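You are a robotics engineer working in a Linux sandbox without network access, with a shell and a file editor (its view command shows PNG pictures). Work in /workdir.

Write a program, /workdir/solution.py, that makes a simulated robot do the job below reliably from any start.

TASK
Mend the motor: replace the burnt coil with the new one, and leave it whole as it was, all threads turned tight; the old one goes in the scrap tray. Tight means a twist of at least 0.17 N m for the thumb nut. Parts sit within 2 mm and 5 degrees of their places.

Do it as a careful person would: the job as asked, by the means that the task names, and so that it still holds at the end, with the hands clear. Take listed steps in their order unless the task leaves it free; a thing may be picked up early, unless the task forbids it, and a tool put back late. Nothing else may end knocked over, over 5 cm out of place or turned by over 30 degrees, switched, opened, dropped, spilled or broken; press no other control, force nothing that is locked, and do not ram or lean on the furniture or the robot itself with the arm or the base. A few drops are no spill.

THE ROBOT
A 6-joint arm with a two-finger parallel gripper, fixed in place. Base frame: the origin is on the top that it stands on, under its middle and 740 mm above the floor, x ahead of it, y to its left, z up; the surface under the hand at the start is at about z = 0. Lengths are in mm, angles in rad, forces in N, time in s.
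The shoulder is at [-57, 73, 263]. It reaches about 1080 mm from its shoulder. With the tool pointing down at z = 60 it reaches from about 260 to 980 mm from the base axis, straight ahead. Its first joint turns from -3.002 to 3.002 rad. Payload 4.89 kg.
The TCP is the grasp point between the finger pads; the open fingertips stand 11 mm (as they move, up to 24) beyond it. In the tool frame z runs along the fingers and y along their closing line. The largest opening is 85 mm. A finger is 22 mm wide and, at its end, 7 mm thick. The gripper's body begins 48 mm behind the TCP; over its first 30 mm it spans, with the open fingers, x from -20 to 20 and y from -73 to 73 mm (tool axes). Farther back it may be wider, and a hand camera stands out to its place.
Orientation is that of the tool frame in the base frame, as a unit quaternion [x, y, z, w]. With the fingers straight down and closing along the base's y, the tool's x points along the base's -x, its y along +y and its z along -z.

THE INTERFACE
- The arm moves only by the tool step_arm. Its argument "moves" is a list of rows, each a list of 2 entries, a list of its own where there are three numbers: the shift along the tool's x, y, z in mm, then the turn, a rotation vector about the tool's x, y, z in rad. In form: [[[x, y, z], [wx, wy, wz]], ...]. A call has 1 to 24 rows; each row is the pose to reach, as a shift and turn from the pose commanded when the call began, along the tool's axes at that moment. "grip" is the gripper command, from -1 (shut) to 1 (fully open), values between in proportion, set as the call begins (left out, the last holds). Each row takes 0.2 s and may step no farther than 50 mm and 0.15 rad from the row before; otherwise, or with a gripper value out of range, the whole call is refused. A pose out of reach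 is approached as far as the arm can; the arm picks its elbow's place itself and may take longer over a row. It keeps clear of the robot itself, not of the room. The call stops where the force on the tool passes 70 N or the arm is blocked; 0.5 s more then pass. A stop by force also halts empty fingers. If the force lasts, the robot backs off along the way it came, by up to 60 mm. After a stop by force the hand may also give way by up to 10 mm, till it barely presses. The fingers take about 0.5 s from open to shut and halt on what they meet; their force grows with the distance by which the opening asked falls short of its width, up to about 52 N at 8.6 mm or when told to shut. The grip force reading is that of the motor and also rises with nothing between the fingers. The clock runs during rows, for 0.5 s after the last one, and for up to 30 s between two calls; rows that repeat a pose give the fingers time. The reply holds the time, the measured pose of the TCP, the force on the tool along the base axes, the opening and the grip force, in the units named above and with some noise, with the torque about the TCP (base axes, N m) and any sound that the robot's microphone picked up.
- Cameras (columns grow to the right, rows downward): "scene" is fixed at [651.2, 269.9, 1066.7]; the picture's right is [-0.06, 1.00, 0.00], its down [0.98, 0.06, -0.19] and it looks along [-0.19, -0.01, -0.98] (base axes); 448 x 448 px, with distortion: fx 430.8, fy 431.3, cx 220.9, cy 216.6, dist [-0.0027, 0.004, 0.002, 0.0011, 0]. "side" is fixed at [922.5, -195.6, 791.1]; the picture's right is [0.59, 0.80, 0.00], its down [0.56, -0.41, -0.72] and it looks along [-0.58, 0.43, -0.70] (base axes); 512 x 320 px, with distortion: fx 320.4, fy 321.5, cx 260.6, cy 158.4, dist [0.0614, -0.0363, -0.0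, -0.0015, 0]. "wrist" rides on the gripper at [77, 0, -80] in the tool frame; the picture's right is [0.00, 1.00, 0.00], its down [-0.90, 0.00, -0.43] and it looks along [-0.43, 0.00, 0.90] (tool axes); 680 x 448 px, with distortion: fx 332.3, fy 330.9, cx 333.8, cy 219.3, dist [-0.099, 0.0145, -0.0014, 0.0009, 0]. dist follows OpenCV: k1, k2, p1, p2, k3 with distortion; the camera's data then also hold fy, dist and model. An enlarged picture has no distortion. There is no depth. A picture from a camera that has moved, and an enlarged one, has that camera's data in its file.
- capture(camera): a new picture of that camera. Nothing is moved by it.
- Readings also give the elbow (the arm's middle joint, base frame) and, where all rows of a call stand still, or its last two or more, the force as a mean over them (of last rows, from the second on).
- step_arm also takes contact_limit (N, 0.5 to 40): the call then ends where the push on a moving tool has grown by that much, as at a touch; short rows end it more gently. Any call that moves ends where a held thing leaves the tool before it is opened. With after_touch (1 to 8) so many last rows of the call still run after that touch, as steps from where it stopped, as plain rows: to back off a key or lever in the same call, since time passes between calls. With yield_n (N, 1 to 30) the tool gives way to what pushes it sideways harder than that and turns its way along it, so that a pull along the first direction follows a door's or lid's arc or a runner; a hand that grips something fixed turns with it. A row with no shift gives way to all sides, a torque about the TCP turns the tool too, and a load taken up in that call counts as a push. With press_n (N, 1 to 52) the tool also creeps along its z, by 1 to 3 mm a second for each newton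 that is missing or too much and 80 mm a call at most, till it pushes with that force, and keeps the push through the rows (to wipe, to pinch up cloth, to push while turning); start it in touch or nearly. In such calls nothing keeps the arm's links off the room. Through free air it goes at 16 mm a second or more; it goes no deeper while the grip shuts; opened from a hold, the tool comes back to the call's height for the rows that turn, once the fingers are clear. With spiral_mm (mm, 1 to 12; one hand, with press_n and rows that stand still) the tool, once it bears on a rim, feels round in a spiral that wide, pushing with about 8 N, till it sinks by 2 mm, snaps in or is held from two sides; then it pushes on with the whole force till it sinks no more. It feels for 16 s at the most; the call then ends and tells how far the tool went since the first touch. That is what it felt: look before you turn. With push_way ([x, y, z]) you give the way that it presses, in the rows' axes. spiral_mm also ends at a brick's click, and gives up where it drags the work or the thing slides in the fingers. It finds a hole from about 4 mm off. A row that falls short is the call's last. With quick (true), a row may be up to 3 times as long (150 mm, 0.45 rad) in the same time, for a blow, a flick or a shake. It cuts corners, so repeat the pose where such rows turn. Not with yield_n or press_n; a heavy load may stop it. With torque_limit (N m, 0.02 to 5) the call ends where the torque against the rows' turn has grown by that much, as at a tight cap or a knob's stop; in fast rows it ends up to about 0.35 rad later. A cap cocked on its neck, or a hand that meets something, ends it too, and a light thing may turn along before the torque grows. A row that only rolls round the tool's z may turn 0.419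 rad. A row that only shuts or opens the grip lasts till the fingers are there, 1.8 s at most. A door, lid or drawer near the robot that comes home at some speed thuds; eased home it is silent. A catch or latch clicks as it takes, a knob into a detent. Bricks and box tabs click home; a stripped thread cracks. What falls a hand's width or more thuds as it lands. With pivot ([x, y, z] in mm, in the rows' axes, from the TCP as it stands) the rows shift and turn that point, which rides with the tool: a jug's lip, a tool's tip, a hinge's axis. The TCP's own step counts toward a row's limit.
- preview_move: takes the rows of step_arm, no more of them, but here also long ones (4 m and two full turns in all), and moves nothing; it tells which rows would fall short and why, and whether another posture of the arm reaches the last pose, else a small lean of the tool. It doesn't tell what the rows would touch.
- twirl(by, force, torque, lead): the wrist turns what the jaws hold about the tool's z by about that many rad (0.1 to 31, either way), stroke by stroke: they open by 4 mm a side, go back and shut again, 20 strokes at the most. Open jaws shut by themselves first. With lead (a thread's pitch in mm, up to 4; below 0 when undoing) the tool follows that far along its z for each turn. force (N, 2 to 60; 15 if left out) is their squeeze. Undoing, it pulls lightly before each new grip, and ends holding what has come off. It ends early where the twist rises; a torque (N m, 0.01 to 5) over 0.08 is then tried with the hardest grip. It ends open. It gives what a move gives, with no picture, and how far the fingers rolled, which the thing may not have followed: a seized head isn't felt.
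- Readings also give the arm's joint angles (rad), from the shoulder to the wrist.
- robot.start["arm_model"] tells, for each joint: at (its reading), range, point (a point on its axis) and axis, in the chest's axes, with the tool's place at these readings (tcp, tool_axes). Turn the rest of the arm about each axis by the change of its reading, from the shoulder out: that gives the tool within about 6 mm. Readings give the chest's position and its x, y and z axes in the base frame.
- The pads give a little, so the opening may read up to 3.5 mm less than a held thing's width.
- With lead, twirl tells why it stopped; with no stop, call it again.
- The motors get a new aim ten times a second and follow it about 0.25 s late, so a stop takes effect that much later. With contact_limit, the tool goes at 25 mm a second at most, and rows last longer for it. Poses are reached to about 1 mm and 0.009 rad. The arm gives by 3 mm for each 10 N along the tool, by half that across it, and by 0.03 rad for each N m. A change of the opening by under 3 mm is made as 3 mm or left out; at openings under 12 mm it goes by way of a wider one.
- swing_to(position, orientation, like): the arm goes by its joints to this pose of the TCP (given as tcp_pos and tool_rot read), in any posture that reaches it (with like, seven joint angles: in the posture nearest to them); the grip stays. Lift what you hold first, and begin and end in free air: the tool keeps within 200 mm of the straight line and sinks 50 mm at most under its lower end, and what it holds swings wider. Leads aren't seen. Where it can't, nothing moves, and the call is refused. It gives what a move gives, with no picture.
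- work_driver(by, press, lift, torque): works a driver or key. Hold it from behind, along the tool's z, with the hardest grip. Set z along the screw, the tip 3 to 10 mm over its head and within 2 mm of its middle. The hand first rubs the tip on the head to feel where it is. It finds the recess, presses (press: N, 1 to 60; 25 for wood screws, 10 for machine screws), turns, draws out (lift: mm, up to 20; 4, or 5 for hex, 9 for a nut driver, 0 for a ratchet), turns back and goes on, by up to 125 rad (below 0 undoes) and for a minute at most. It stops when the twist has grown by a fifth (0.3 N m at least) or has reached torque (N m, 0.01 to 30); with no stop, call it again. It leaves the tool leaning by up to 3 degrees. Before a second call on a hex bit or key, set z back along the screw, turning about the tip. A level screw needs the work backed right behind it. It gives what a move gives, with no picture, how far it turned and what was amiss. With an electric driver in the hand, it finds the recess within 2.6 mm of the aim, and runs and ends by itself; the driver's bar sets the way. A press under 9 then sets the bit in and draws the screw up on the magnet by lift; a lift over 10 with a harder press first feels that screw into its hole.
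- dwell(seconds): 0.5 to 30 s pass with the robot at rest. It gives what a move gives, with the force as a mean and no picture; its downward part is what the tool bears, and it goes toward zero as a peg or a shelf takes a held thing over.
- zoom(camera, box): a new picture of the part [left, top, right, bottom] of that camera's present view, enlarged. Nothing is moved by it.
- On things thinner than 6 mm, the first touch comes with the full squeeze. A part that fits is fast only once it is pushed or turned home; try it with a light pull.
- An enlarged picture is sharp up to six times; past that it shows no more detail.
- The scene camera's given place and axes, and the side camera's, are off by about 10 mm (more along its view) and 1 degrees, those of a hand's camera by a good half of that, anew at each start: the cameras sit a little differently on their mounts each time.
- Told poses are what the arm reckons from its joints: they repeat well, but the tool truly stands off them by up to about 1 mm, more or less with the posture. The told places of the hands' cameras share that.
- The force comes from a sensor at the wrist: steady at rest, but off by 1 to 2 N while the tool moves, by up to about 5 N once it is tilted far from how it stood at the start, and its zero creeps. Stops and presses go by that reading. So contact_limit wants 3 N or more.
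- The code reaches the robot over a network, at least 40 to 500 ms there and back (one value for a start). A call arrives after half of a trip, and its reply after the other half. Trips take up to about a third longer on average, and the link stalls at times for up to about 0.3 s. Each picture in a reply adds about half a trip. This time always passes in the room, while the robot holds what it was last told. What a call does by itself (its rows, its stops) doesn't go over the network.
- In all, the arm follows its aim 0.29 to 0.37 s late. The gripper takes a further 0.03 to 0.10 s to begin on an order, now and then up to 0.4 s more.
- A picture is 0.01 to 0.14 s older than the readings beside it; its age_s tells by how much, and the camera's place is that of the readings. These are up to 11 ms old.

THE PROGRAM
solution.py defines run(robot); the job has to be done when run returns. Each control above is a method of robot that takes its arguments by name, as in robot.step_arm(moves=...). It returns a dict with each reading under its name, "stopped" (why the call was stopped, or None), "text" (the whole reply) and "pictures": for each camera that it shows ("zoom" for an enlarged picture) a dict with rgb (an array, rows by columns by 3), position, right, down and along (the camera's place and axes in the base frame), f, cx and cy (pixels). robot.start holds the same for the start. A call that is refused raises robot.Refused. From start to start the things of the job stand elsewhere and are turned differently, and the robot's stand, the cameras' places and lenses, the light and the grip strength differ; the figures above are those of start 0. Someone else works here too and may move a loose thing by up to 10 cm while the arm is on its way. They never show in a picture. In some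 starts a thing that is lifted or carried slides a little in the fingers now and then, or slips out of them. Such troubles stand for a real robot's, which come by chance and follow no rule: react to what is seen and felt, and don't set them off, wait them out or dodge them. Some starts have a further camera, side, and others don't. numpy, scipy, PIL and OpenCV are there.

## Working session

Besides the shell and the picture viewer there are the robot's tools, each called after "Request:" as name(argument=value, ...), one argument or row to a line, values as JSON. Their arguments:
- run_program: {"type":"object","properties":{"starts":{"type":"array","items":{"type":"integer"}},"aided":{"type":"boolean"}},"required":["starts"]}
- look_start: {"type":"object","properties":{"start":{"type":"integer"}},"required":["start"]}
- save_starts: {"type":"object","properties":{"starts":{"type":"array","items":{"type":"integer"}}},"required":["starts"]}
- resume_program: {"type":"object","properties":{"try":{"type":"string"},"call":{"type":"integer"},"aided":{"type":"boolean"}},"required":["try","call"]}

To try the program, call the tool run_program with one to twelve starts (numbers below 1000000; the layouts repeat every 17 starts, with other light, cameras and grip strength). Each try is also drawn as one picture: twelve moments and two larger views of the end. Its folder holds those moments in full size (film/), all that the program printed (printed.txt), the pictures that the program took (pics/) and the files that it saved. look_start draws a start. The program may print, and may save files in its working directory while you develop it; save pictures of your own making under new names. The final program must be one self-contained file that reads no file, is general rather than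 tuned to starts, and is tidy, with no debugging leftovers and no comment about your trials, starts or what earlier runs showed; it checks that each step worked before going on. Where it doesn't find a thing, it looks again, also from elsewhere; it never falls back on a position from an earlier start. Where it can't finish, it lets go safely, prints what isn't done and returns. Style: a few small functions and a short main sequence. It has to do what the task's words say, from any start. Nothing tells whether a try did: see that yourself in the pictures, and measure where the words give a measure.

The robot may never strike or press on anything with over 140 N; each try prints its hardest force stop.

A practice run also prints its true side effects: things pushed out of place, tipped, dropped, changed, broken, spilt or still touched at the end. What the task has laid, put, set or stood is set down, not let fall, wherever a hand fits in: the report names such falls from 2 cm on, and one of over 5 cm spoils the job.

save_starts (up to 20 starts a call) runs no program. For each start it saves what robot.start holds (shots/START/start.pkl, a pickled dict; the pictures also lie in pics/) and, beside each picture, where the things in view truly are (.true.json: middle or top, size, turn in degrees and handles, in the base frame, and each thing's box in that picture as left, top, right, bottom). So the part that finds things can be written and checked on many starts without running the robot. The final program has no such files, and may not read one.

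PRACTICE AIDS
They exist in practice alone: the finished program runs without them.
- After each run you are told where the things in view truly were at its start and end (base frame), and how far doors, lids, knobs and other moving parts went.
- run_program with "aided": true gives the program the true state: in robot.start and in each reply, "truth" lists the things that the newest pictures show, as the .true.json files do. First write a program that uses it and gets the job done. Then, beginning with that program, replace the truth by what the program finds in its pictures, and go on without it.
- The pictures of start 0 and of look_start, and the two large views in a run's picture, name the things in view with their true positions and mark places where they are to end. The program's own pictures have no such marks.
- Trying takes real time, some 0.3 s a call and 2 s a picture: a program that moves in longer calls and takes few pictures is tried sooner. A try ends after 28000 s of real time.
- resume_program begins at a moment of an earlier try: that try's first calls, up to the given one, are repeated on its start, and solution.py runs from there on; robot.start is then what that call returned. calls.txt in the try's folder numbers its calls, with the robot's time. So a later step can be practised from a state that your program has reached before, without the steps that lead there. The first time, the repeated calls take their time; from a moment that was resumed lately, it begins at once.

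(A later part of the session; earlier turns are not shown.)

```bash
cd /workdir; cat src/a_head.py src/b_parts.py src/c_vision.py
```

```text
"""Mend the fan motor: swap the burnt coil for the new one and put everything back.

Lengths are in mm, angles in rad, forces in N. A part's own frame has its origin
at the middle of its foot, with z up along its axis.
"""
from dataclasses import dataclass
from itertools import product
from typing import NamedTuple

import cv2
import numpy as np
from scipy.ndimage import map_coordinates, maximum_filter
from scipy.signal import fftconvolve
from scipy.spatial import ConvexHull, cKDTree
from scipy.spatial.transform import Rotation

# ---------------------------------------------------------------- geometry

UP = np.array([0.0, 0.0, 1.0])
ZERO = np.zeros(3)


def turn(vector):
    return Rotation.from_rotvec(vector).as_matrix()


def rotvec(matrix):
    return Rotation.from_matrix(matrix).as_rotvec()


def wrap(angle, period=2 * np.pi):
    return (angle + period / 2) % period - period / 2


def heading(angle):
    return np.array([np.cos(angle), np.sin(angle), 0.0])


def bearing(vector):
    return np.arctan2(vector[1], vector[0])


def level(point, height=0.0):
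    return np.array([point[0], point[1], height], float)


def apart(one, other):
    """Distance between two points, as seen from above."""
    return np.hypot(one[0] - other[0], one[1] - other[1])


def tool_axes(yaw, pitch=0.0, lean=0.0):
    """The tool pointing down, turned about the vertical, leant sideways and pitched about its closing line."""
    return turn(yaw * UP) @ turn([lean, 0, 0]) @ np.diag([-1.0, 1.0, -1.0]) @ turn([0, pitch, 0])


def tool_angles(axes, rough_yaw):
    """The yaw, pitch and lean of these tool axes."""
    yaw = rough_yaw + wrap(bearing(axes[:, 1]) - np.pi / 2 - rough_yaw)
    return yaw, np.arctan2(axes[2, 0], -axes[2, 2]), np.arcsin(axes[2, 1])


class Pose(NamedTuple):
    pos: np.ndarray
    rot: np.ndarray

    def __call__(self, points):
        return self.pos + np.asarray(points, float) @ self.rot.T

    def __matmul__(self, other):
        return Pose(self(other.pos), self.rot @ other.rot)

    def inverse(self):
        return Pose(-self.pos @ self.rot, self.rot.T)

    def nudged(self, change):
        return Pose(self.pos + change[:3], turn(change[3:]) @ self.rot)

    @property
    def axis(self):
        return self.rot[:, 2]

    @property
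    def tilt(self):
        return np.arccos(np.clip(self.rot[2, 2], -1, 1))

    @property
    def yaw(self):
        return bearing(self.rot[:, 0])


def upright(pos, yaw=0.0):
    return Pose(np.array(pos, float), turn(yaw * UP))


# ---------------------------------------------------------------- the parts

# The motor: where its parts' feet sit and where they first meet it on their way down.
BASE_TOP, COIL_SEAT, COVER_SEAT, NUT_SEAT, PROPELLER_SEAT = 25.0, 38.0, 63.0, 85.0, 116.0
THREAD_TOP, STUD_TOP, SHAFT_TOP = 90.0, 99.0, 135.0
STUD, PITCH, TRAY_FLOOR = 46.0, 0.8, 4.0

# A tint is a measure of colour that is high on a surface and low around it.
TINTS = {"blue": lambda rgb: rgb @ [-1, 0, 1],
         "red": lambda rgb: rgb @ [1, -2, 1],
         "copper": lambda rgb: rgb @ [1, -1, 0],
         "brass": lambda rgb: rgb @ [-0.6, 1.6, -1] / (rgb.mean(-1) + 0.2),
         "light": lambda rgb: rgb.min(-1),
         "dark": lambda rgb: rgb.min(-1) - 2 * rgb.max(-1)}


class Solid:
    """A convex piece of a part. Without a tint, any edge may be its outline."""

    def __init__(self, points, tint=None):
        self.points, self.tint = np.asarray(points, float), tint
        self.planes = np.unique(ConvexHull(self.points).equations.round(3), axis=0)

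    def entry(self, eye, points):
        """How far along the way from the eye to each point its ray enters; inf where it misses."""
        rate = (points - eye) @ self.planes[:, :3].T + 1e-9
        reach = -(self.planes[:, :3] @ eye + self.planes[:, 3] + 0.3) / rate
        near = np.where(rate < 0, reach, 0).max(-1)
        return np.where(near < np.where(rate > 0, reach, np.inf).min(-1), near, np.inf)

    def gap(self, points):
        """About how far the nearest of the points is from it; below 0 inside."""
        return (points @ self.planes[:, :3].T + self.planes[:, 3]).max(1).min()


def prism(outline, low, high):
    return np.array([(x, y, z) for x, y in outline for z in (low, high)], float)


def cylinder(radius, low, high, middle=ZERO):
    return prism([radius * heading(a)[:2] for a in np.arange(32) * np.pi / 16], low, high) + middle


def box(x, y, z):
    return prism([(a, b) for a in x for b in y], *z)


def propeller_solids():
    outline = [(16, -8.5), (50, -25.5), (70, -28.3), (77, -26.3), (82, -22), (88, -3), (88, 2),
               (80, 20), (76, 25), (71, 28), (65, 28.8), (41, 22), (16, 8.5)]
    blade = prism(outline, -0.7, 0.7) @ turn([0.28, 0, 0]).T + 11.3 * UP
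    hub = np.vstack([cylinder(17, 0, 32), cylinder(14, 0, 36)])
    return [Solid(hub, "blue")] + [Solid(blade @ turn(k * 2 * np.pi / 3 * UP).T, "blue") for k in range(3)]


def nut_solids():
    holes = [Solid(cylinder(2.7, z, z + 0.1), "dark") for z in (-0.1, 16)]
    rims = [Solid(cylinder(radius, z, z + 0.1)) for radius, z in ((6.5, 0), (12.3, 5), (12.3, 15.9))]
    return [Solid(cylinder(12.3, 5, 16), "brass"), Solid(cylinder(6.5, 0, 5), "brass"), *holes, *rims]


def vent_solids():
    return [Solid(cylinder(2.6, 22, 22.1, 21 * heading((2 * k + 1) * np.pi / 6)), "dark") for k in range(6)]


def cover_solids():
    ears = [Solid(box(x, (-12, 12), (19, 22))) for x in ((-57.5, -31), (31, 57.5))]
    holes = [Solid(cylinder(3.3, 18.9, 19, (x, 0, 0)), "dark") for x in (-STUD, STUD)]
    rims = [Solid(cylinder(radius, -0.1, 0)) for radius in (33, 30)]
    body = [Solid(cylinder(33, 0, 22)), Solid(cylinder(11, 22, 35)), Solid(cylinder(4.2, 35, 35.1), "dark")]
    return vent_solids() + ears + holes + rims + body


class Grip(NamedTuple):
    width: float   # the part's diameter where the fingers take it,
    waist: float   # the height of that place over its foot,
    depth: float   # and how far behind it the TCP stays

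    @property
    def height(self):
        return self.waist + self.depth


@dataclass(eq=False)
class Part:
    name: str
    solids: list
    tint: str                 # it is sought by this tint,
    band: tuple               # between these two radii at this height,
    lobes: int = 0            # all the way round or in so many lobes
    period: float = 0.0       # the turn after which it looks the same; 0 for a round part
    tilts: tuple = (0.0,)     # the tilts at which it rests on a level top
    grip: Grip = None         # how it is taken from above
    belly: Grip = None        # and how when it has fallen over
    home: Pose = None         # its pose in the motor
    pose: Pose = None         # where it was last known to be
    mounted: bool = False

    def __post_init__(self):
        self.corners = np.vstack([ZERO] + [solid.points for solid in self.solids])
        self.size = np.linalg.norm(self.corners[:, :2], axis=1).max()
        self.height = self.corners[:, 2].max()

    def middle(self, pose):
        return pose(self.height / 2 * UP)

    def lowest(self, pose):
        return pose(self.corners)[:, 2].min()

    def as_before(self, pose):
        """Of the poses that look like this one, the one that is least turned from the last known."""
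        if not (self.period and self.pose):
            return pose
        turned = (self.pose.inverse() @ pose).yaw
        return pose @ upright(ZERO, wrap(turned, self.period) - turned)

    def resting(self, rot, place):
        """Its pose with this attitude, its middle over place and its lowest point at place's height."""
        turned = self.corners @ rot.T
        return Pose(place - level(rot[:, 2] * self.height / 2, turned[:, 2].min()), rot)


def propeller():
    return Part("propeller", propeller_solids(), "blue", (45, 80, 11), lobes=3, period=2 * np.pi / 3,
                tilts=(0, np.pi), grip=Grip(34, 27, 15.5), belly=Grip(34, 1, 20))


def thumb_nut():
    return Part("thumb nut", nut_solids(), "brass", (0, 12, 13), tilts=(0, np.pi, np.pi / 2, 0.71),
                grip=Grip(24, 10.5, 19.8), belly=Grip(24, 10.5, 19.8))


def cover():
    return Part("cover", cover_solids(), "light", (0, 32, 25), period=np.pi, tilts=(0, np.pi, np.pi / 2),
                grip=Grip(22, 28.5, 19.5), belly=Grip(66, 7, 10))


def coil(name, core, winding, band):
    solids = [Solid(cylinder(29, 8, 32), core), *(Solid(cylinder(23.8, z, z + 7), winding) for z in (1, 32))]
    return Part(name, solids, winding, band, tilts=(0, np.pi / 2), grip=Grip(48, 36, 18.4), belly=Grip(58, 20, 10))


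def new_coil():
    return coil("new coil", None, "copper", (18, 24, 39))


def burnt_coil():
    return coil("burnt coil", "dark", "dark", (0, 27, 32))


def scrap_tray():
    corners = [cylinder(12, 0, 25, np.array([x, y, 0])) for x in (-63, 63) for y in (-48, 48)]
    return Part("scrap tray", [Solid(np.vstack(corners), "red")], "red", (30, 66, 12), period=np.pi)


def shut_cover():
    """The cover as it looks with both nuts on it."""
    nuts = [Solid(nut_solids()[0].points + [x, 0, NUT_SEAT - COVER_SEAT], "brass") for x in (-STUD, STUD)]
    return Part("motor", vent_solids() + nuts, "light", (0, 32, 25))


def motor_solids():
    """What stays of the motor when it is taken apart: base, housing, rotor, shaft and studs."""
    return [Solid(box((-75, 75), (-50, 50), (0, BASE_TOP))), Solid(cylinder(33, BASE_TOP, 52)),
            Solid(box((-58, 58), (-12, 12), (BASE_TOP, 52))), Solid(cylinder(16, 52, 72)),
            Solid(cylinder(4, 72, SHAFT_TOP)),
            *(Solid(cylinder(3, 52, STUD_TOP, np.array([x, 0, 0]))) for x in (-STUD, STUD))]


def backdrop_solids():
    """The room behind the motor that the leaflet and the wall take up."""
    return [Solid(np.vstack([box((-900, 900), (250, 900), (-9, 0)), box((-900, 900), (340, 900), (300, 900))]))]


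# ---------------------------------------------------------------- pictures


def fingertip(opening):
    """How far the fingertips stand beyond the TCP."""
    return 57.15 * np.sqrt(1 - (0.636 - (85 - opening) / 114.3) ** 2) - 33.1


def finger_solids(opening):
    inner, tip = opening / 2 - 1, fingertip(opening) + 1
    finger = np.vstack([box((-13, 13), (inner, inner + 12), (tip - 1, tip)), box((-22, 22), (inner, 78), (-49, -48))])
    return [Solid(finger), Solid(finger * [1, -1, 1])]


def camera_pose(picture):
    return Pose(np.array(picture["position"], float),
                np.array([picture["right"], picture["down"], picture["along"]], float).T)


class Shot:
    """A wrist picture, scaled so that the grey table is white.
    Its screens are the things known to block the view, each a pose and its solids."""

    def __init__(self, picture, mount, screens, zoom):
        self.camera, self.mount = camera_pose(picture), mount
        self.grain = np.sqrt(zoom)   # the pixels that count as one where edges are sought
        self.focal = np.array([picture["f"], picture.get("fy", picture["f"])])
        self.middle = np.array([picture["cx"], picture["cy"]])
        self.dist = np.array(picture.get("dist", [0] * 5), float)
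        rgb = picture["rgb"].astype(np.float32)
        high, low = rgb.max(2), rgb.min(2)
        grey = (high - low < 0.25 * high) & (high > 55)
        self.rgb = rgb / (np.median(rgb[grey], 0) if grey.any() else np.float32(128))
        self.depth = self.depth_of(screens)

    def depth_of(self, screens):
        """For every other pixel, how far along the view the nearest screen is."""
        pixels = np.moveaxis(np.mgrid[:self.rgb.shape[1]:2, :self.rgb.shape[0]:2], 0, -1)
        flat = cv2.undistortPoints(((pixels - self.middle) / self.focal).reshape(-1, 1, 2), np.eye(3), self.dist)
        rays = self.lens()(np.c_[flat[:, 0], np.ones(len(flat))]).reshape(*pixels.shape[:2], 3)
        depth = np.full(pixels.shape[:2], np.inf)
        for pose, solids in screens:
            for solid in solids:
                corners = np.maximum(self.project(pose(solid.points)) / 2, 0).astype(int)
                patch = tuple(map(slice, corners.min(0), corners.max(0) + 2))
                entry = solid.entry(pose.inverse()(self.lens().pos), pose.inverse()(rays[patch]))
                depth[patch] = np.minimum(depth[patch], entry)
        return depth

    def lens(self, change=0.0):
        """The camera's true pose: the told one, corrected by the error of its mount."""
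        mount = self.mount + change
        return self.camera @ Pose(mount[:3], turn(mount[3:]))

    def project(self, points, change=0.0):
        seen = self.lens(change).inverse()(points)
        x, y = (np.clip(seen[..., k] / np.maximum(seen[..., 2], 1), -1.6, 1.6) for k in (0, 1))
        k1, k2, p1, p2, k3 = self.dist
        r2 = x * x + y * y
        scale = 1 + r2 * (k1 + r2 * (k2 + r2 * k3)) + 2 * p1 * y + 2 * p2 * x
        return np.stack([x * scale + p2 * r2, y * scale + p1 * r2], -1) * self.focal + self.middle

    def shows(self, points):
        """Which points are inside the picture and not behind a screen."""
        cells = np.rint(self.project(points) / 2).astype(int)
        inner = np.clip(cells, 2, np.array(self.depth.shape) - 3)
        in_front = self.lens().inverse()(points)[..., 2] < self.depth[inner[..., 0], inner[..., 1]] + 3
        return (cells == inner).all(-1) & in_front

    def colours(self, pixels):
        at = [pixels[..., 1], pixels[..., 0]]
        return np.stack([map_coordinates(self.rgb[..., k], at, order=1, mode="nearest") for k in range(3)], -1)

    def top_view(self, middle, half, step):
        """The level plane through middle: its points, their colours, and which of them are shown."""
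        x, y = np.mgrid[-half:half + step / 2:step, -half:half + step / 2:step]
        points = middle + np.stack([x, y, 0 * x], -1)
        return points, self.colours(self.project(points)), self.shows(points)


def outline(solid, part, pose, shot):
    """The points of a solid's outline that stand out from the rest of the part, in the part's frame,
    and their outward normals in the picture."""
    pixels = shot.project(pose(solid.points)).astype(np.float32)
    loop = cv2.convexHull(pixels, clockwise=False, returnPoints=False)[:, 0]
    loop = np.r_[loop, loop[0]]
    sides = np.diff(pixels[loop], axis=0)
    lengths = np.linalg.norm(sides, axis=1) + 1e-6
    ends = np.r_[0, np.cumsum(lengths)]
    at = np.linspace(0, ends[-1], int(np.clip(ends[-1] / 4, 14, 60)), endpoint=False)
    points = np.stack([np.interp(at, ends, solid.points[loop, k]) for k in range(3)], 1)
    normals = (sides / lengths[:, None])[np.searchsorted(ends, at, "right") - 1] @ [[0, -1], [1, 0]]
    eye, nearest, keep = pose.inverse()(shot.lens().pos), np.full(len(at), np.inf), np.ones(len(at), bool)
    for other in part.solids:
        if other is not solid:
            entry = other.entry(eye, points)
            stands_out = (entry > 1) & (solid.tint is None or other.tint != solid.tint)
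            keep, nearest = np.where(entry < nearest, stands_out, keep), np.minimum(nearest, entry)
    return points[keep], normals[keep]


def find_edges(shot, pixels, normals, tint, reach):
    """How far out along each normal the nearest strong edge lies, and how strong it is."""
    along = np.arange(-reach - 1.5, reach + 1.6, 0.5)
    profile = shot.colours(pixels[:, None] + along[:, None] * normals[:, None])
    if tint:
        strength = TINTS[tint](profile[:, :-4]) - TINTS[tint](profile[:, 4:])
    else:
        strength = np.linalg.norm(profile[:, :-4] - profile[:, 4:], axis=2) / 1.7
    along = along[2:-2]
    at = 1 + (strength * np.exp(-0.5 * (along / (reach + 1)) ** 2))[:, 1:-1].argmax(1)
    before, peak, after = (strength[np.arange(len(at)), at + k] for k in (-1, 0, 1))
    shift = np.clip((after - before) / np.maximum(4 * peak - 2 * before - 2 * after, 1e-6), -1, 1)
    return along[at] + 0.5 * shift, peak


def edge_terms(part, pose, shot, reach):
    """For each outline point: its miss in px, its weight, whether it is shown, whether it has an edge,
    and how it moves with the part's pose and with the camera's mount."""
    found = []
    for solid in part.solids:
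        points, normals = outline(solid, part, pose, shot)
        miss, strength = find_edges(shot, shot.project(pose(points)), normals * shot.grain, solid.tint, reach)
        found.append((points, normals, miss, np.full(len(miss), 1.0 if solid.tint else 0.25), strength > 0.08))
    points, normals, miss, weight, strong = map(np.concatenate, zip(*found))
    pixels, steps, shown = shot.project(pose(points)), np.eye(6) * 1e-4, shot.shows(pose(points))
    moved = [shot.project(pose.nudged(s)(points)) for s in steps] + [shot.project(pose(points), s) for s in steps]
    return miss, weight, shown, strong & shown, ((np.array(moved) - pixels) * normals).sum(2).T / 1e-4 / shot.grain


# How far a pose may be expected to change in a fit: x, y, z and the turns about them.
FLAT = np.array([30, 30, 1e-3, 1e-5, 1e-5, 0.5])
RAISED = np.array([30, 30, 5, 1e-5, 1e-5, 0.5])
FREE = np.array([30, 30, 15, 0.3, 0.3, 0.5])
MOUNT = np.array([5, 5, 10, 0.01, 0.01, 0.01])
# How many pixels far a fit looks for edges, round after round.
NARROW, WIDE = (9, 6, 4, 3, 2, 2), (26, 18, 13, 9, 6, 4, 3, 2, 2)


def fit(part, pose, shots, freedom, reaches=NARROW, calibrate=False):
    """Moves the part's outline onto the edges in the pictures; with calibrate, the camera's mount as well.
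    Returns the pose and the share of the outline that lies on edges."""
    spread = np.r_[freedom, MOUNT if calibrate else MOUNT * 1e-5]
    total, score = np.r_[np.zeros(6), shots[0].mount * calibrate], 0.0
    for reach in reaches:
        terms = [edge_terms(part, pose, shot, reach) for shot in shots]
        miss, weight, shown, has_edge, slopes = map(np.concatenate, zip(*terms))
        score = weight[has_edge & (abs(miss) < 1.3)].sum() / max(weight[shown].sum(), 0.7 * weight.sum(), 1)
        change = np.zeros(12)
        for _ in range(4):
            trust = weight * has_edge / (1 + (4 * (miss - slopes @ change) / reach) ** 2)
            change = np.linalg.solve(slopes.T * trust @ slopes + np.diag(spread ** -2.0),
                                     slopes.T * trust @ miss - total / spread ** 2)
        total += change
        pose = pose.nudged(change[:6])
        shots[0].mount += change[6:] * calibrate
    return pose, score


def likely_places(part, shot, near, half):
    """Places around near where the picture has the part's pattern, best first, each with the pattern's turn."""
    inner, outer, height = part.band
    step = max(1.0, outer / 20, half / 200)
    points, colours, shown = shot.top_view(near + height * UP, half + outer, step)
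    x, y = np.mgrid[-int(1.4 * outer / step):int(1.4 * outer / step) + 1,
                    -int(1.4 * outer / step):int(1.4 * outer / step) + 1] * step
    radius = np.hypot(x, y)
    band, around = (inner <= radius) & (radius <= outer), radius <= 1.4 * outer
    if part.lobes:
        kernel = band * np.exp(1j * part.lobes * np.arctan2(-y, -x))
    else:
        kernel = band / band.sum() - around / around.sum()
    amount = TINTS[part.tint](colours)
    answer = fftconvolve((amount - np.median(amount)) * shown, kernel, "same")
    strength = (abs(answer) if part.lobes else answer) * shown
    peaks = np.argwhere((strength == maximum_filter(strength, int(outer / step))) & (strength > 0.2 * strength.max()))
    peaks = sorted(map(tuple, peaks), key=lambda at: -strength[at])[:6]
    return [(points[at] - height * UP, np.angle(answer[at]) / max(part.lobes, 1)) for at in peaks]


def guesses(part, place, yaw):
    """The ways in which a part whose pattern was seen at place may be resting there."""
    yaws = [yaw] if part.lobes or not part.period else np.arange(9) * np.pi / 9
    for tilt in part.tilts:
        for angle in np.arange(8) * np.pi / 4 if np.sin(tilt) > 0.1 else yaws:
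            yield part.resting(turn(angle * UP) @ turn([tilt, 0, 0]), place)


def settle(part, guess, shots, reaches=NARROW):
    """Fits a part that is thought to rest at the guess; a fit at another height scores less."""
    pose, score = fit(part, guess, shots, RAISED, reaches)
    return pose, score - np.clip(0.05 * (abs(part.lowest(pose) - part.lowest(guess)) - 2), 0, 0.15)


def best(found):
    return max(found, key=lambda pair: pair[1])


def sightings(part, shots, near, half, count=6):
    """The poses around near at which the pictures may show the part, with their scores, best first."""
    reaches = WIDE if part.size > 80 else NARROW
    found = [best(settle(part, guess, shots, reaches) for guess in guesses(part, place, yaw))
             for place, yaw in likely_places(part, shots[-1], near, half)[:count]]
    return sorted(found, key=lambda pair: -pair[1])


class TableMap:
    """Where a picture shows bare table."""

    def __init__(self, shot, middle):
        points, colours, shown = shot.top_view(level(middle), 330, 5)
        colours = cv2.blur(colours, (3, 3))
        light = colours.mean(2)
        bare = shown & (np.ptp(colours, axis=2) < 0.16 * light) & (light > 0.5) & (light < 1.55)
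        bare[[0, -1]] = bare[:, [0, -1]] = False
        self.points, self.bare = points.reshape(-1, 3), bare.ravel()
        self.clear(middle, 0)

    def clear(self, place, radius):
        """Notes that the table is now bare around this place."""
        self.bare |= apart(self.points.T, place) < radius
        self.clutter = cKDTree(self.points[~self.bare, :2])

    def room(self, points):
        """How far each point is from anything that isn't bare table."""
        return self.clutter.query(points[:, :2])[0]
```

```bash
cd /workdir; cat src/d_arm.py src/e_hands.py
```

```text
# ---------------------------------------------------------------- the arm

STILL = (ZERO, ZERO)
WRIST_END = 2.8   # how far the last joint is turned either way
CLEAR = 185.0     # at this height the empty hand passes over the whole motor,
HIGH = 285.0      # and at this one over everything on the table
APPROACH = 45.0   # the last stretch to a part, along the tool
GIVE = 0.3        # mm by which the arm gives along the tool for each newton


class Mishap(Exception):
    """Something went wrong that another attempt may put right."""


class Arm:
    def __init__(self, robot):
        self.robot = robot
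        self.mount = np.zeros(6)   # the error of the wrist camera's told pose
        self.load = None           # the part in the fingers
        self.hold = None           # and its pose in the tool's frame
        self.read(robot.start)
        self.aim = self.pose
        self.picture = robot.start["pictures"]["wrist"]
        self.camera = self.pose.inverse() @ camera_pose(self.picture)

    def read(self, reply):
        self.reply = reply
        self.pose = Pose(np.array(reply["tcp_pos"], float), Rotation.from_quat(reply["tool_rot"]).as_matrix())
        self.width, self.wrist = reply["width"], reply["joint angles"][-1]
        self.yaw, self.pitch, _ = tool_angles(self.pose.rot, reply["joint angles"][0] - self.wrist)

    def step(self, rows, opening=None, **options):
        """One call. Keeps track of the commanded pose and of the load; tells whether it ended early."""
        if opening is not None:
            options["grip"] = float(np.clip(opening / 42.5 - 1, -1, 1))
        self.read(self.robot.step_arm(moves=np.array(rows, float).tolist(), **options))
        aim = self.aim @ Pose(rows[-1][0], turn(rows[-1][1]))
        error = np.r_[self.pose.pos - aim.pos, rotvec(self.pose.rot @ aim.rot.T)]
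        stopped = bool(self.reply["stopped"]) or np.linalg.norm(error[:3]) > 8 or np.linalg.norm(error[3:5]) > 0.1
        self.aim = self.pose if stopped else aim.nudged(0.15 * error)
        if "press_n" in options:
            self.aim = self.pose.nudged(np.r_[0, 0, -GIVE * max(0.0, self.reply["ft_force"][2]), ZERO])
        if self.load and (self.width < self.load.grip.width - 6 or "left the tool" in str(self.reply["stopped"])):
            part, self.load = self.load, None
            part.pose = upright(level(self.pose.pos), (self.pose @ self.hold).yaw)
            raise Mishap(f"the {part.name} slipped out of the fingers")
        return stopped

    def row_to(self, pos, *angles):
        row = self.aim.inverse() @ Pose(pos, tool_axes(*angles))
        return row.pos, rotvec(row.rot)

    def move(self, pos, yaw=None, pitch=0.0, stride=40.0, **options):
        """A straight move. With a contact_limit it tells whether it touched; without, it has to arrive."""
        here = np.r_[self.aim.pos, tool_angles(self.aim.rot, self.yaw)]
        goal = np.r_[pos, self.yaw if yaw is None else yaw, pitch, 0.0]
        count = int(max(np.linalg.norm((goal - here)[:3]) / stride, np.linalg.norm((goal - here)[3:]) / 0.13)) + 1
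        way = [*np.linspace(here, goal, count + 1)[1:], goal]
        for stretch in np.array_split(way, len(way) // 23 + 1):
            if self.step([self.row_to(p[:3], *p[3:]) for p in stretch], **options):
                if "contact_limit" not in options:
                    raise Mishap("the arm was stopped on its way")
                return True
        return False

    def rise(self, height, **options):
        """Straight up to this height, if the tool is below it."""
        if self.aim.pos[2] < height - 1:
            return self.move(level(self.aim.pos, height), self.yaw, self.pitch, **options)

    def travel(self, pos, yaw, pitch=0.0, over=CLEAR, **options):
        """Up to the height over, across, and down to pos."""
        if apart(pos, self.aim.pos) > 10 or abs(yaw - self.yaw) + abs(pitch - self.pitch) > 0.1:
            self.rise(over)
            self.move(level(pos, max(over, pos[2])), yaw, pitch, **options)
        if np.linalg.norm(pos - self.aim.pos) > 0.5:
            self.move(pos, yaw, pitch, **options)

    def roll(self, angle, screw=False, stride=0.4, **options):
        """Turns about the tool's axis, clockwise as seen from above; with screw it follows the thread."""
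        sink = PITCH / (2 * np.pi) * screw
        turns = np.linspace(0, angle, int(abs(angle) / stride) + 2)[1:]
        return any(self.step([(a * sink * UP, a * UP) for a in stretch - (stretch[0] - turns[0])], **options)
                   for stretch in np.array_split(turns, len(turns) // 25 + 1))

    def jaws(self, opening):
        self.step([STILL], opening=opening)

    def shut(self, part, grip=None):
        self.jaws(0)
        if abs(self.width - (grip or part.grip).width) > 4:
            raise Mishap(f"the fingers missed the {part.name}")

    def twirl(self, **options):
        self.read(self.robot.twirl(**options))
        self.aim = self.pose
        return self.reply

    def let_go(self):
        if self.load:
            self.load.pose, self.load = self.pose @ self.hold, None
        self.jaws(self.width + 18)

    def reaches(self, pos, yaw, pitch):
        """Whether the tool can come down to this pose along its axis, and go straight up from it."""
        back = pos - APPROACH * tool_axes(yaw, pitch)[:, 2]
        rows = [self.row_to(level(back, CLEAR), (self.yaw + yaw) / 2, 0.0)]
        rows += [self.row_to(point, yaw, pitch) for point in (level(back, CLEAR), back, pos, level(pos, CLEAR))]
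        return "fall short" not in self.robot.preview_move(moves=np.array(rows).tolist())["text"]

    def look(self, screens=(), at=None, zoom=1.0):
        """A wrist picture; with zoom, one enlarged about the point at."""
        if zoom > 1:
            seen, size = (self.pose @ self.camera).inverse()(at), np.array(self.picture["rgb"].shape[1::-1])
            middle = seen[:2] / seen[2] * self.picture["f"] + [self.picture["cx"], self.picture["cy"]]
            corner = np.clip(middle - size / zoom / 2, 0, size - size / zoom)
            frame = np.r_[corner, corner + size / zoom].astype(int).tolist()
            picture = self.robot.zoom(camera="wrist", box=frame)["pictures"]["zoom"]
        else:
            picture = self.robot.capture(camera="wrist")["pictures"]["wrist"]
        return Shot(picture, self.mount, [(self.pose, finger_solids(self.width)), *screens], zoom)

    def hover(self, place, height, yaw=0.0):
        """Takes the open hand to over place, or as near to that as the arm goes with ease."""
        reach = np.clip(apart(place, ZERO), 320 + height / 5, 960 - height / 2.5)
        yaw = np.clip(yaw, bearing(place) - 2.3, bearing(place) + 2.3)
        self.travel(reach * heading(bearing(place)) + height * UP, yaw, over=min(height, HIGH), opening=85)
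# ---------------------------------------------------------------- finding, taking and setting down

# Places from which the wrist camera sees the table: x, y, height, yaw.
LOOKOUTS = [(500, 120, 400, np.pi / 2), (500, -100, 400, np.pi / 2), (700, 150, 340, 0.0),
            (460, 100, 380, 0.0), (500, 0, 400, -np.pi / 2), (450, 300, 400, np.pi / 2)]
PITCH_RANGE = (-0.55, 1.0)   # the camera limits it one way, the gripper's body the other
STEEPEST = 1.3               # the most that the tool is pitched to stand a part up
PLAY = 8.0                   # by how much the fingers open wider than the part that they go round
SURE = 0.6                   # the score from which a fit is trusted


def hand_points(opening):
    """Points over the fingers, the gripper's body and the camera, in the tool's frame."""
    tip, inner = fingertip(opening), opening / 2
    fingers = [(x, side * y, z) for x in (-11, 0, 11) for side in (-1, 1)
               for z, outer in ((tip, 7), (tip - 10, 9), (tip - 20, 12), (tip - 35, 24), (-48, 31), (-75, 31))
               for y in (inner, inner + outer / 2, inner + outer)]
    palm = [(x, y, -48) for x in (-20, 0, 20) for y in np.arange(-40, 41, 10)]
    camera = [(x, y, z) for x in (50, 65, 80, 95) for y in (-24, -8, 8, 24) for z in (-66, -100)]
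    body = [radius * heading(a) + z * UP for a in np.arange(12) * np.pi / 6
            for radius, z in ((40, -80), (42, -120), (45, -160))]
    return np.array(fingers + palm + camera + body, float)


def wrist_points(tool):
    """The middles of the wrist's joints, each of which takes up some 65 mm all round."""
    last = tool(-242 * UP)
    across = heading(bearing(last) - np.arcsin(94 / max(apart(last, ZERO), 94)) + np.pi / 2)
    link = np.cross(across, tool.axis)
    middle = last + 100 * link / np.linalg.norm(link)
    return np.array([last, middle, middle - 127 * across])


def table_gap(tool, opening):
    """How near hand and wrist come to the table; the fingertips may go low."""
    hand = hand_points(opening)
    return min(tool(hand[hand[:, 2] < -20])[:, 2].min(), wrist_points(tool)[:, 2].min() - 100)


class Bench:
    """What is known of the things on the table, and the skills that need it."""

    def __init__(self, robot):
        self.arm = Arm(robot)
        self.propeller, self.cover, self.nuts = propeller(), cover(), [thumb_nut(), thumb_nut()]
        self.old_coil, self.new_coil, self.tray = burnt_coil(), new_coil(), scrap_tray()
        self.parts = [self.propeller, self.cover, *self.nuts, self.old_coil, self.new_coil, self.tray]
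        self.motor, self.fixtures = None, motor_solids() + backdrop_solids()
        self.table = None    # the latest map of the bare table
        self.blocked = []    # grasps at which the hand met something unseen

    def things(self, but):
        """The motor and the parts whose place is known, each as its pose and its solids."""
        known = [(p.pose, p.solids) for p in self.parts if p.pose and p not in (but, self.tray)]
        return known + [(self.motor, self.fixtures)] if self.motor else []

    # -- finding

    def view(self, part, place, height, yaw=0.0, **framing):
        """A picture from over place, or from as near to it as keeps the arm off the walls."""
        rear, left = self.motor.pos[:2] + (-130, 170) if self.motor else (0, 300)
        self.arm.hover((max(place[0], rear), min(place[1], left)), height, yaw)
        return self.arm.look(self.things(but=part), **framing)

    def wide_views(self, part):
        """Pictures in which to seek a part, each with the middle and reach of the search."""
        if part.pose:
            for yaw in (0.0, np.pi / 2, -np.pi / 2):
                yield self.view(part, part.pose.pos, 340, yaw), level(self.arm.pose.pos), 300
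        for x, y, height, yaw in LOOKOUTS:
            yield self.view(part, (x, y), height, yaw), level((x, y)) + 50 * heading(yaw), 420

    def floor(self, part, place):
        """The height of what would bear the part at this place."""
        if part.home and apart(place, part.home.pos) < 5:
            return part.home.pos[2]
        for under, half, height in ((self.motor, (75, 50), BASE_TOP), (self.tray.pose, (72, 57), TRAY_FLOOR)):
            if under and part is not self.tray and all(abs(under.inverse()(place)[:2]) < half):
                return height
        return 0.0

    def is_twin(self, part, pose):
        """Whether this is where the part's twin is."""
        return any(other is not part and other.name == part.name and other.pose
                   and apart(other.pose(8 * UP), pose(8 * UP)) < 15 for other in self.parts)

    def identify(self, part, guess, shots):
        """The part's pose, if these pictures show it at about the guess."""
        middle = part.middle(guess)
        found = [settle(part, guess, shots, WIDE)]
        if found[0][1] < 0.85:
            for height in {self.floor(part, middle), 10 * round(max(0.0, part.lowest(guess)) / 10)}:
                found += sightings(part, shots, level(middle, height), 25, count=2)
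        for pose, score in sorted(found, key=lambda pair: -pair[1])[:3]:
            leaning, better = fit(part, pose, shots, FREE)
            pose, score = (leaning, better) if better > score + 0.2 else (pose, score)
            above = part.lowest(pose) - self.floor(part, part.middle(pose))
            is_new = part is self.old_coil and fit(self.new_coil, pose, shots, RAISED)[1] > SURE
            if score > SURE and above > -5 and not is_new and not self.is_twin(part, pose):
                return fit(part, pose.nudged(np.r_[-above * UP, ZERO]), shots, FLAT, (3, 2))[0] if above < 3 else pose

    def examine(self, part, guess, yaw=0.0):
        """The part's pose from two enlarged pictures, if it is at about the guess."""
        middle = part.middle(guess)
        shots = [self.view(part, middle + side * heading(yaw + np.pi / 2), HIGH + max(0.0, middle[2] - 20) / 2, yaw,
                           at=middle, zoom=130 / (part.size + 30)) for side in (90, -70)]
        return self.identify(part, guess, shots)

    def leads(self, part):
        """Poses worth a close look, each with the yaw from which it was seen."""
        if part.pose:
            yield part.pose, 0.0
        for shot, middle, half in self.wide_views(part):
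            found = sightings(part, [shot], middle, half)
            if part.home and part.pose:
                for height in (BASE_TOP, part.home.pos[2]):
                    found += sightings(part, [shot], level(self.motor.pos, height), 70, count=3)
            found = [pair for pair in found if pair[1] > SURE - 0.1 and not self.is_twin(part, pair[0])]
            yield from [(pose, self.arm.yaw) for pose, _ in sorted(found, key=lambda pair: -pair[1])[:2]]

    def find(self, part):
        for guess, yaw in self.leads(part):
            pose = self.examine(part, guess, yaw)
            if pose:
                part.pose = part.as_before(pose)
                return part.pose
        raise Mishap(f"the {part.name} was not found")

    # -- room

    def clearance(self, tool, opening, but):
        """How near hand and wrist come to the table, the motor or a part other than but."""
        hand, joints = tool(hand_points(opening)), wrist_points(tool)
        gaps = [table_gap(tool, opening)]
        for pose, solids in self.things(but):
            gaps += [min(solid.gap(pose.inverse()(hand)), solid.gap(pose.inverse()(joints)) - 65) for solid in solids]
        return min(gaps)

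    def over_clutter(self, tool, opening):
        """Whether the back of the hand hangs low over anything but bare table."""
        hand = tool(hand_points(opening))
        low = hand[(hand[:, 2] < 55) & (apart(hand.T, tool.pos) > 40)]
        return bool((self.table.room(low) < 10).any())

    def map_table(self):
        side = self.motor.pos + [30, -150, 0]
        self.arm.hover(side, 340)
        self.table = TableMap(self.arm.look(), side + [100, 0, 0])

    def free_spots(self, part):
        """Places to stand a part on, best first: near the motor, in easy reach and with room all round."""
        points = self.table.points
        room, to_motor, to_base = self.table.room(points), apart(points.T, self.motor.pos), apart(points.T, ZERO)
        for other in self.parts:
            if other.pose and other is not part:
                room = np.minimum(room, apart(points.T, other.pose.pos) - other.size)
        usable = (room > min(part.size, 35) + 15) & (to_motor > 130) & (to_base > 330)
        for point, _ in self.blocked:
            usable &= apart(points.T, point) > 40
        cost = to_motor - 2 * np.minimum(room - part.size, 45) + 20 * np.maximum(part.size + 15 - room, 0)
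        cost += 3 * np.maximum(points[:, 1] - self.motor.pos[1], 0) + 20 * np.maximum(385 - to_base, 0)
        return points[usable][np.argsort(cost[usable])][::7][:150]

    # -- taking

    def grasps(self, part, pose, grip):
        """Ways to take a part across its waist, as (cost, TCP, yaw, pitch).
        One that lies askew is taken so that pitching the tool will bring it as near to standing as can be."""
        if np.sin(pose.tilt) > 0.1:
            yaws = bearing(pose.axis) + np.pi * np.arange(-1, 2)
        elif part is self.cover:
            yaws = wrap(pose.yaw, np.pi) + np.pi * np.arange(-1, 2)
        else:
            yaws = np.arange(-9, 10) * np.pi / 12
        for yaw in (y for y in yaws if abs(y) < 2.4):
            lean = np.arctan2(pose.axis @ heading(yaw), pose.axis[2])
            for pitch in [np.clip(lean, *PITCH_RANGE), *np.linspace(*PITCH_RANGE, 12)]:
                slant = wrap(lean - pitch)
                left = abs(slant + np.clip(-slant, *PITCH_RANGE))
                pos = pose(grip.waist * UP) - grip.depth * tool_axes(yaw, pitch)[:, 2]
                tips = pos[2] - fingertip(grip.width) * np.cos(pitch) - 11 * abs(np.sin(pitch))
                if left <= max(0.0, pose.tilt - 0.5):
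                    cost = 40 * (abs(slant) > 0.03) + 20 * abs(pitch) + 100 * left + 2 * abs(yaw)
                    yield cost, pos + max(0.0, part.lowest(pose) + 1.5 - tips) * UP, yaw, pitch

    def best_grasp(self, part, pose, grip):
        ranked = []
        for cost, pos, yaw, pitch in self.grasps(part, pose, grip):
            tool = Pose(pos, tool_axes(yaw, pitch))
            hand = (pose.inverse() @ tool)(hand_points(grip.width + PLAY))
            gap = self.clearance(tool, grip.width + PLAY, but=part)
            cost += 8 * max(0.0, 8 - gap) + 200 * (gap < -1) + 0.3 * max(0.0, tool(-242 * UP)[1] - self.motor.pos[1])
            cost += 30 * self.over_clutter(tool, grip.width + PLAY)
            cost += sum(100 * (apart(pos, p) < 20 and abs(wrap(yaw - y, np.pi)) < 0.5) for p, y in self.blocked)
            if gap > -8 and min(solid.gap(hand) for solid in part.solids) > 0:
                ranked.append((cost, pos, yaw, pitch))
        for _, pos, yaw, pitch in sorted(ranked, key=lambda grasp: grasp[0])[:60]:
            if self.arm.reaches(pos, yaw, pitch):
                return pos, yaw, pitch
        raise Mishap(f"the {part.name} is out of reach")

    def descend(self, part, pos, yaw, pitch=0.0):
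        """Brings the fingers, opened just wide enough, down round a part; tells by how much they stopped short."""
        arm = self.arm
        if not arm.move(pos, yaw, pitch, stride=3, contact_limit=5):
            return ZERO
        if np.linalg.norm(arm.pose.pos - pos) > 4.5:
            self.blocked.append((pos, yaw))
            raise Mishap(f"the hand met something on its way to the {part.name}")
        arm.move(arm.pose.pos + 2 * UP, yaw, pitch)
        return arm.aim.pos - pos

    def close_on(self, part, pose, grip):
        """Shuts the fingers on a part that has this pose, and notes how it sits once they have squared it up."""
        arm = self.arm
        arm.shut(part, grip)
        seen = arm.pose.inverse() @ pose
        rot = turn(np.cross(seen.axis, seen.axis * [1, 0, 1])) @ seen.rot
        arm.load, arm.hold = part, Pose(seen(grip.waist * UP) * [1, 0, 1] - grip.waist * rot[:, 2], rot)

    def pick_up(self, part, pose):
        """Takes a loose part that has this pose and lifts it a little."""
        arm, grip = self.arm, part.grip if pose.tilt < 0.8 else part.belly
        pos, yaw, pitch = self.best_grasp(part, pose, grip)
        arm.travel(pos - APPROACH * tool_axes(yaw, pitch)[:, 2], yaw, pitch, opening=grip.width + PLAY)
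        seen, score = fit(part, pose, [arm.look(self.things(but=part))], FLAT, WIDE[2:])
        shift = seen(grip.waist * UP) - pose(grip.waist * UP)
        if score < SURE - 0.15 or np.linalg.norm(shift) > 5:
            raise Mishap(f"the {part.name} is not where it was")
        short = self.descend(part, pos + shift, yaw, pitch)
        self.close_on(part, seen.nudged(np.r_[short[2] * UP, ZERO]), grip)
        arm.rise(pos[2] + 12, stride=5)
        if part.lowest(pose) < 2:
            self.table.clear(part.middle(pose), part.size + 15)

    def review_hold(self):
        """Sees whether the held part has turned or slid in the fingers."""
        arm = self.arm
        held, shots = arm.pose @ arm.hold, [arm.look()]
        seen, score = best(fit(arm.load, held @ upright(ZERO, yaw), shots, RAISED, WIDE) for yaw in (-0.25, 0, 0.25))
        if score > SURE - 0.1:
            has_slid = np.linalg.norm(seen.pos - held.pos) > 3
            arm.hold = arm.pose.inverse() @ Pose(seen.pos if has_slid else held.pos, seen.rot)

    @property
    def slant(self):
        """The angle between the held part's axis and the tool's, about the closing line."""
        axis = self.arm.hold.axis
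        return np.arctan2(-axis[0], -axis[2])

    # -- setting down

    def tool_for(self, foot, yaw, pitch):
        """The TCP that puts the held part's foot at this place."""
        return foot - tool_axes(yaw, pitch) @ self.arm.hold.pos

    def height_for(self, lowest, pitch):
        """The TCP's height that puts the lowest point of the held part at this height."""
        return lowest - (self.arm.hold(self.arm.load.corners) @ tool_axes(0, pitch).T)[:, 2].min()

    def carry(self, place, yaw, pitch=0.0):
        """Takes the held part to over place: low over the table, and high only where the way leads past the motor."""
        arm, last = self.arm, 0
        way = np.linspace(arm.aim.pos, self.tool_for(place, yaw, pitch), 30)
        near = [apart(point, self.motor.pos) < arm.load.size + 90 for point in way]
        pitches = np.linspace(min(arm.pitch, pitch, 0.0), max(arm.pitch, pitch, 0.0), 7)
        for stop in [k for k in range(3, 26) if not near[k] and (near[k - 1] or near[k + 1])] + [29]:
            lowest = SHAFT_TOP + 12 if any(near[last:stop + 1]) else 50
            height, last = max(self.height_for(lowest, p) for p in pitches), stop
            if abs(arm.pitch) > 0.1:
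                arm.travel(level(arm.aim.pos, height), arm.yaw, over=height)
            arm.travel(level(way[stop], height), yaw, over=height)
        arm.travel(arm.aim.pos, yaw, pitch, over=0)

    def set_down(self, place, yaw, pitch):
        """Lowers the held part from over place till it rests there, and draws the open fingers back.
        A part that still leans sinks onto its foot as they go."""
        arm, part = self.arm, self.arm.load
        pos = level(self.tool_for(place, yaw, pitch), self.height_for(place[2], pitch))
        if arm.aim.pos[2] > pos[2] + 60:
            arm.move(pos + 55 * UP, yaw, pitch)
        if not arm.move(pos + 10 * UP, yaw, pitch, stride=5, contact_limit=6):
            arm.move(pos - 11 * UP, yaw, pitch, stride=1, contact_limit=4)
        if arm.pose.pos[2] > pos[2] + 12:
            self.blocked.append((pos, yaw))
            raise Mishap(f"something is in the way of the {part.name}")
        arm.let_go()
        arm.move(arm.aim.pos - self.retreat(part, pitch) * arm.aim.axis, yaw, pitch, stride=10)

    @staticmethod
    def retreat(part, pitch):
        return APPROACH + (1.3 * part.size if pitch > 0.5 else 0.0)

    def has_room(self, spot, yaw, pitch):
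        """Whether the held part fits on this spot, and the hand can set it down there and draw back."""
        arm, part, opening = self.arm, self.arm.load, min(85, self.arm.width + 18)
        tool = Pose(level(self.tool_for(spot, yaw, pitch), self.height_for(0, pitch)), tool_axes(yaw, pitch))
        corners = (tool @ arm.hold)(part.corners)
        if table_gap(tool, opening) < 9 or self.table.room(corners).min() < 10 or self.over_clutter(tool, opening):
            return False
        gaps = [solid.gap(pose.inverse()(corners)) for pose, solids in self.things(but=part) for solid in solids]
        gaps += [self.clearance(tool @ upright(-back * UP), opening, part) for back in (0, self.retreat(part, pitch))]
        return min(gaps) > 9 and arm.reaches(tool.pos, yaw, pitch)

    def park(self):
        """Sets the held part down on a free spot, as upright as the tool can turn it."""
        part, upmost = self.arm.load, np.clip(-self.slant, PITCH_RANGE[0], STEEPEST)
        pitches = np.linspace(upmost, 0.0, int(abs(upmost) / 0.05) + 1)
        for pitch, spot, yaw in product(pitches, self.free_spots(part), (0.0, -0.8, 0.8, -1.57, 1.57)):
            if self.has_room(spot, yaw, pitch):
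                self.carry(spot, yaw, pitch)
                return self.set_down(spot, yaw, pitch)
        raise Mishap(f"there is no free spot for the {part.name}")
```

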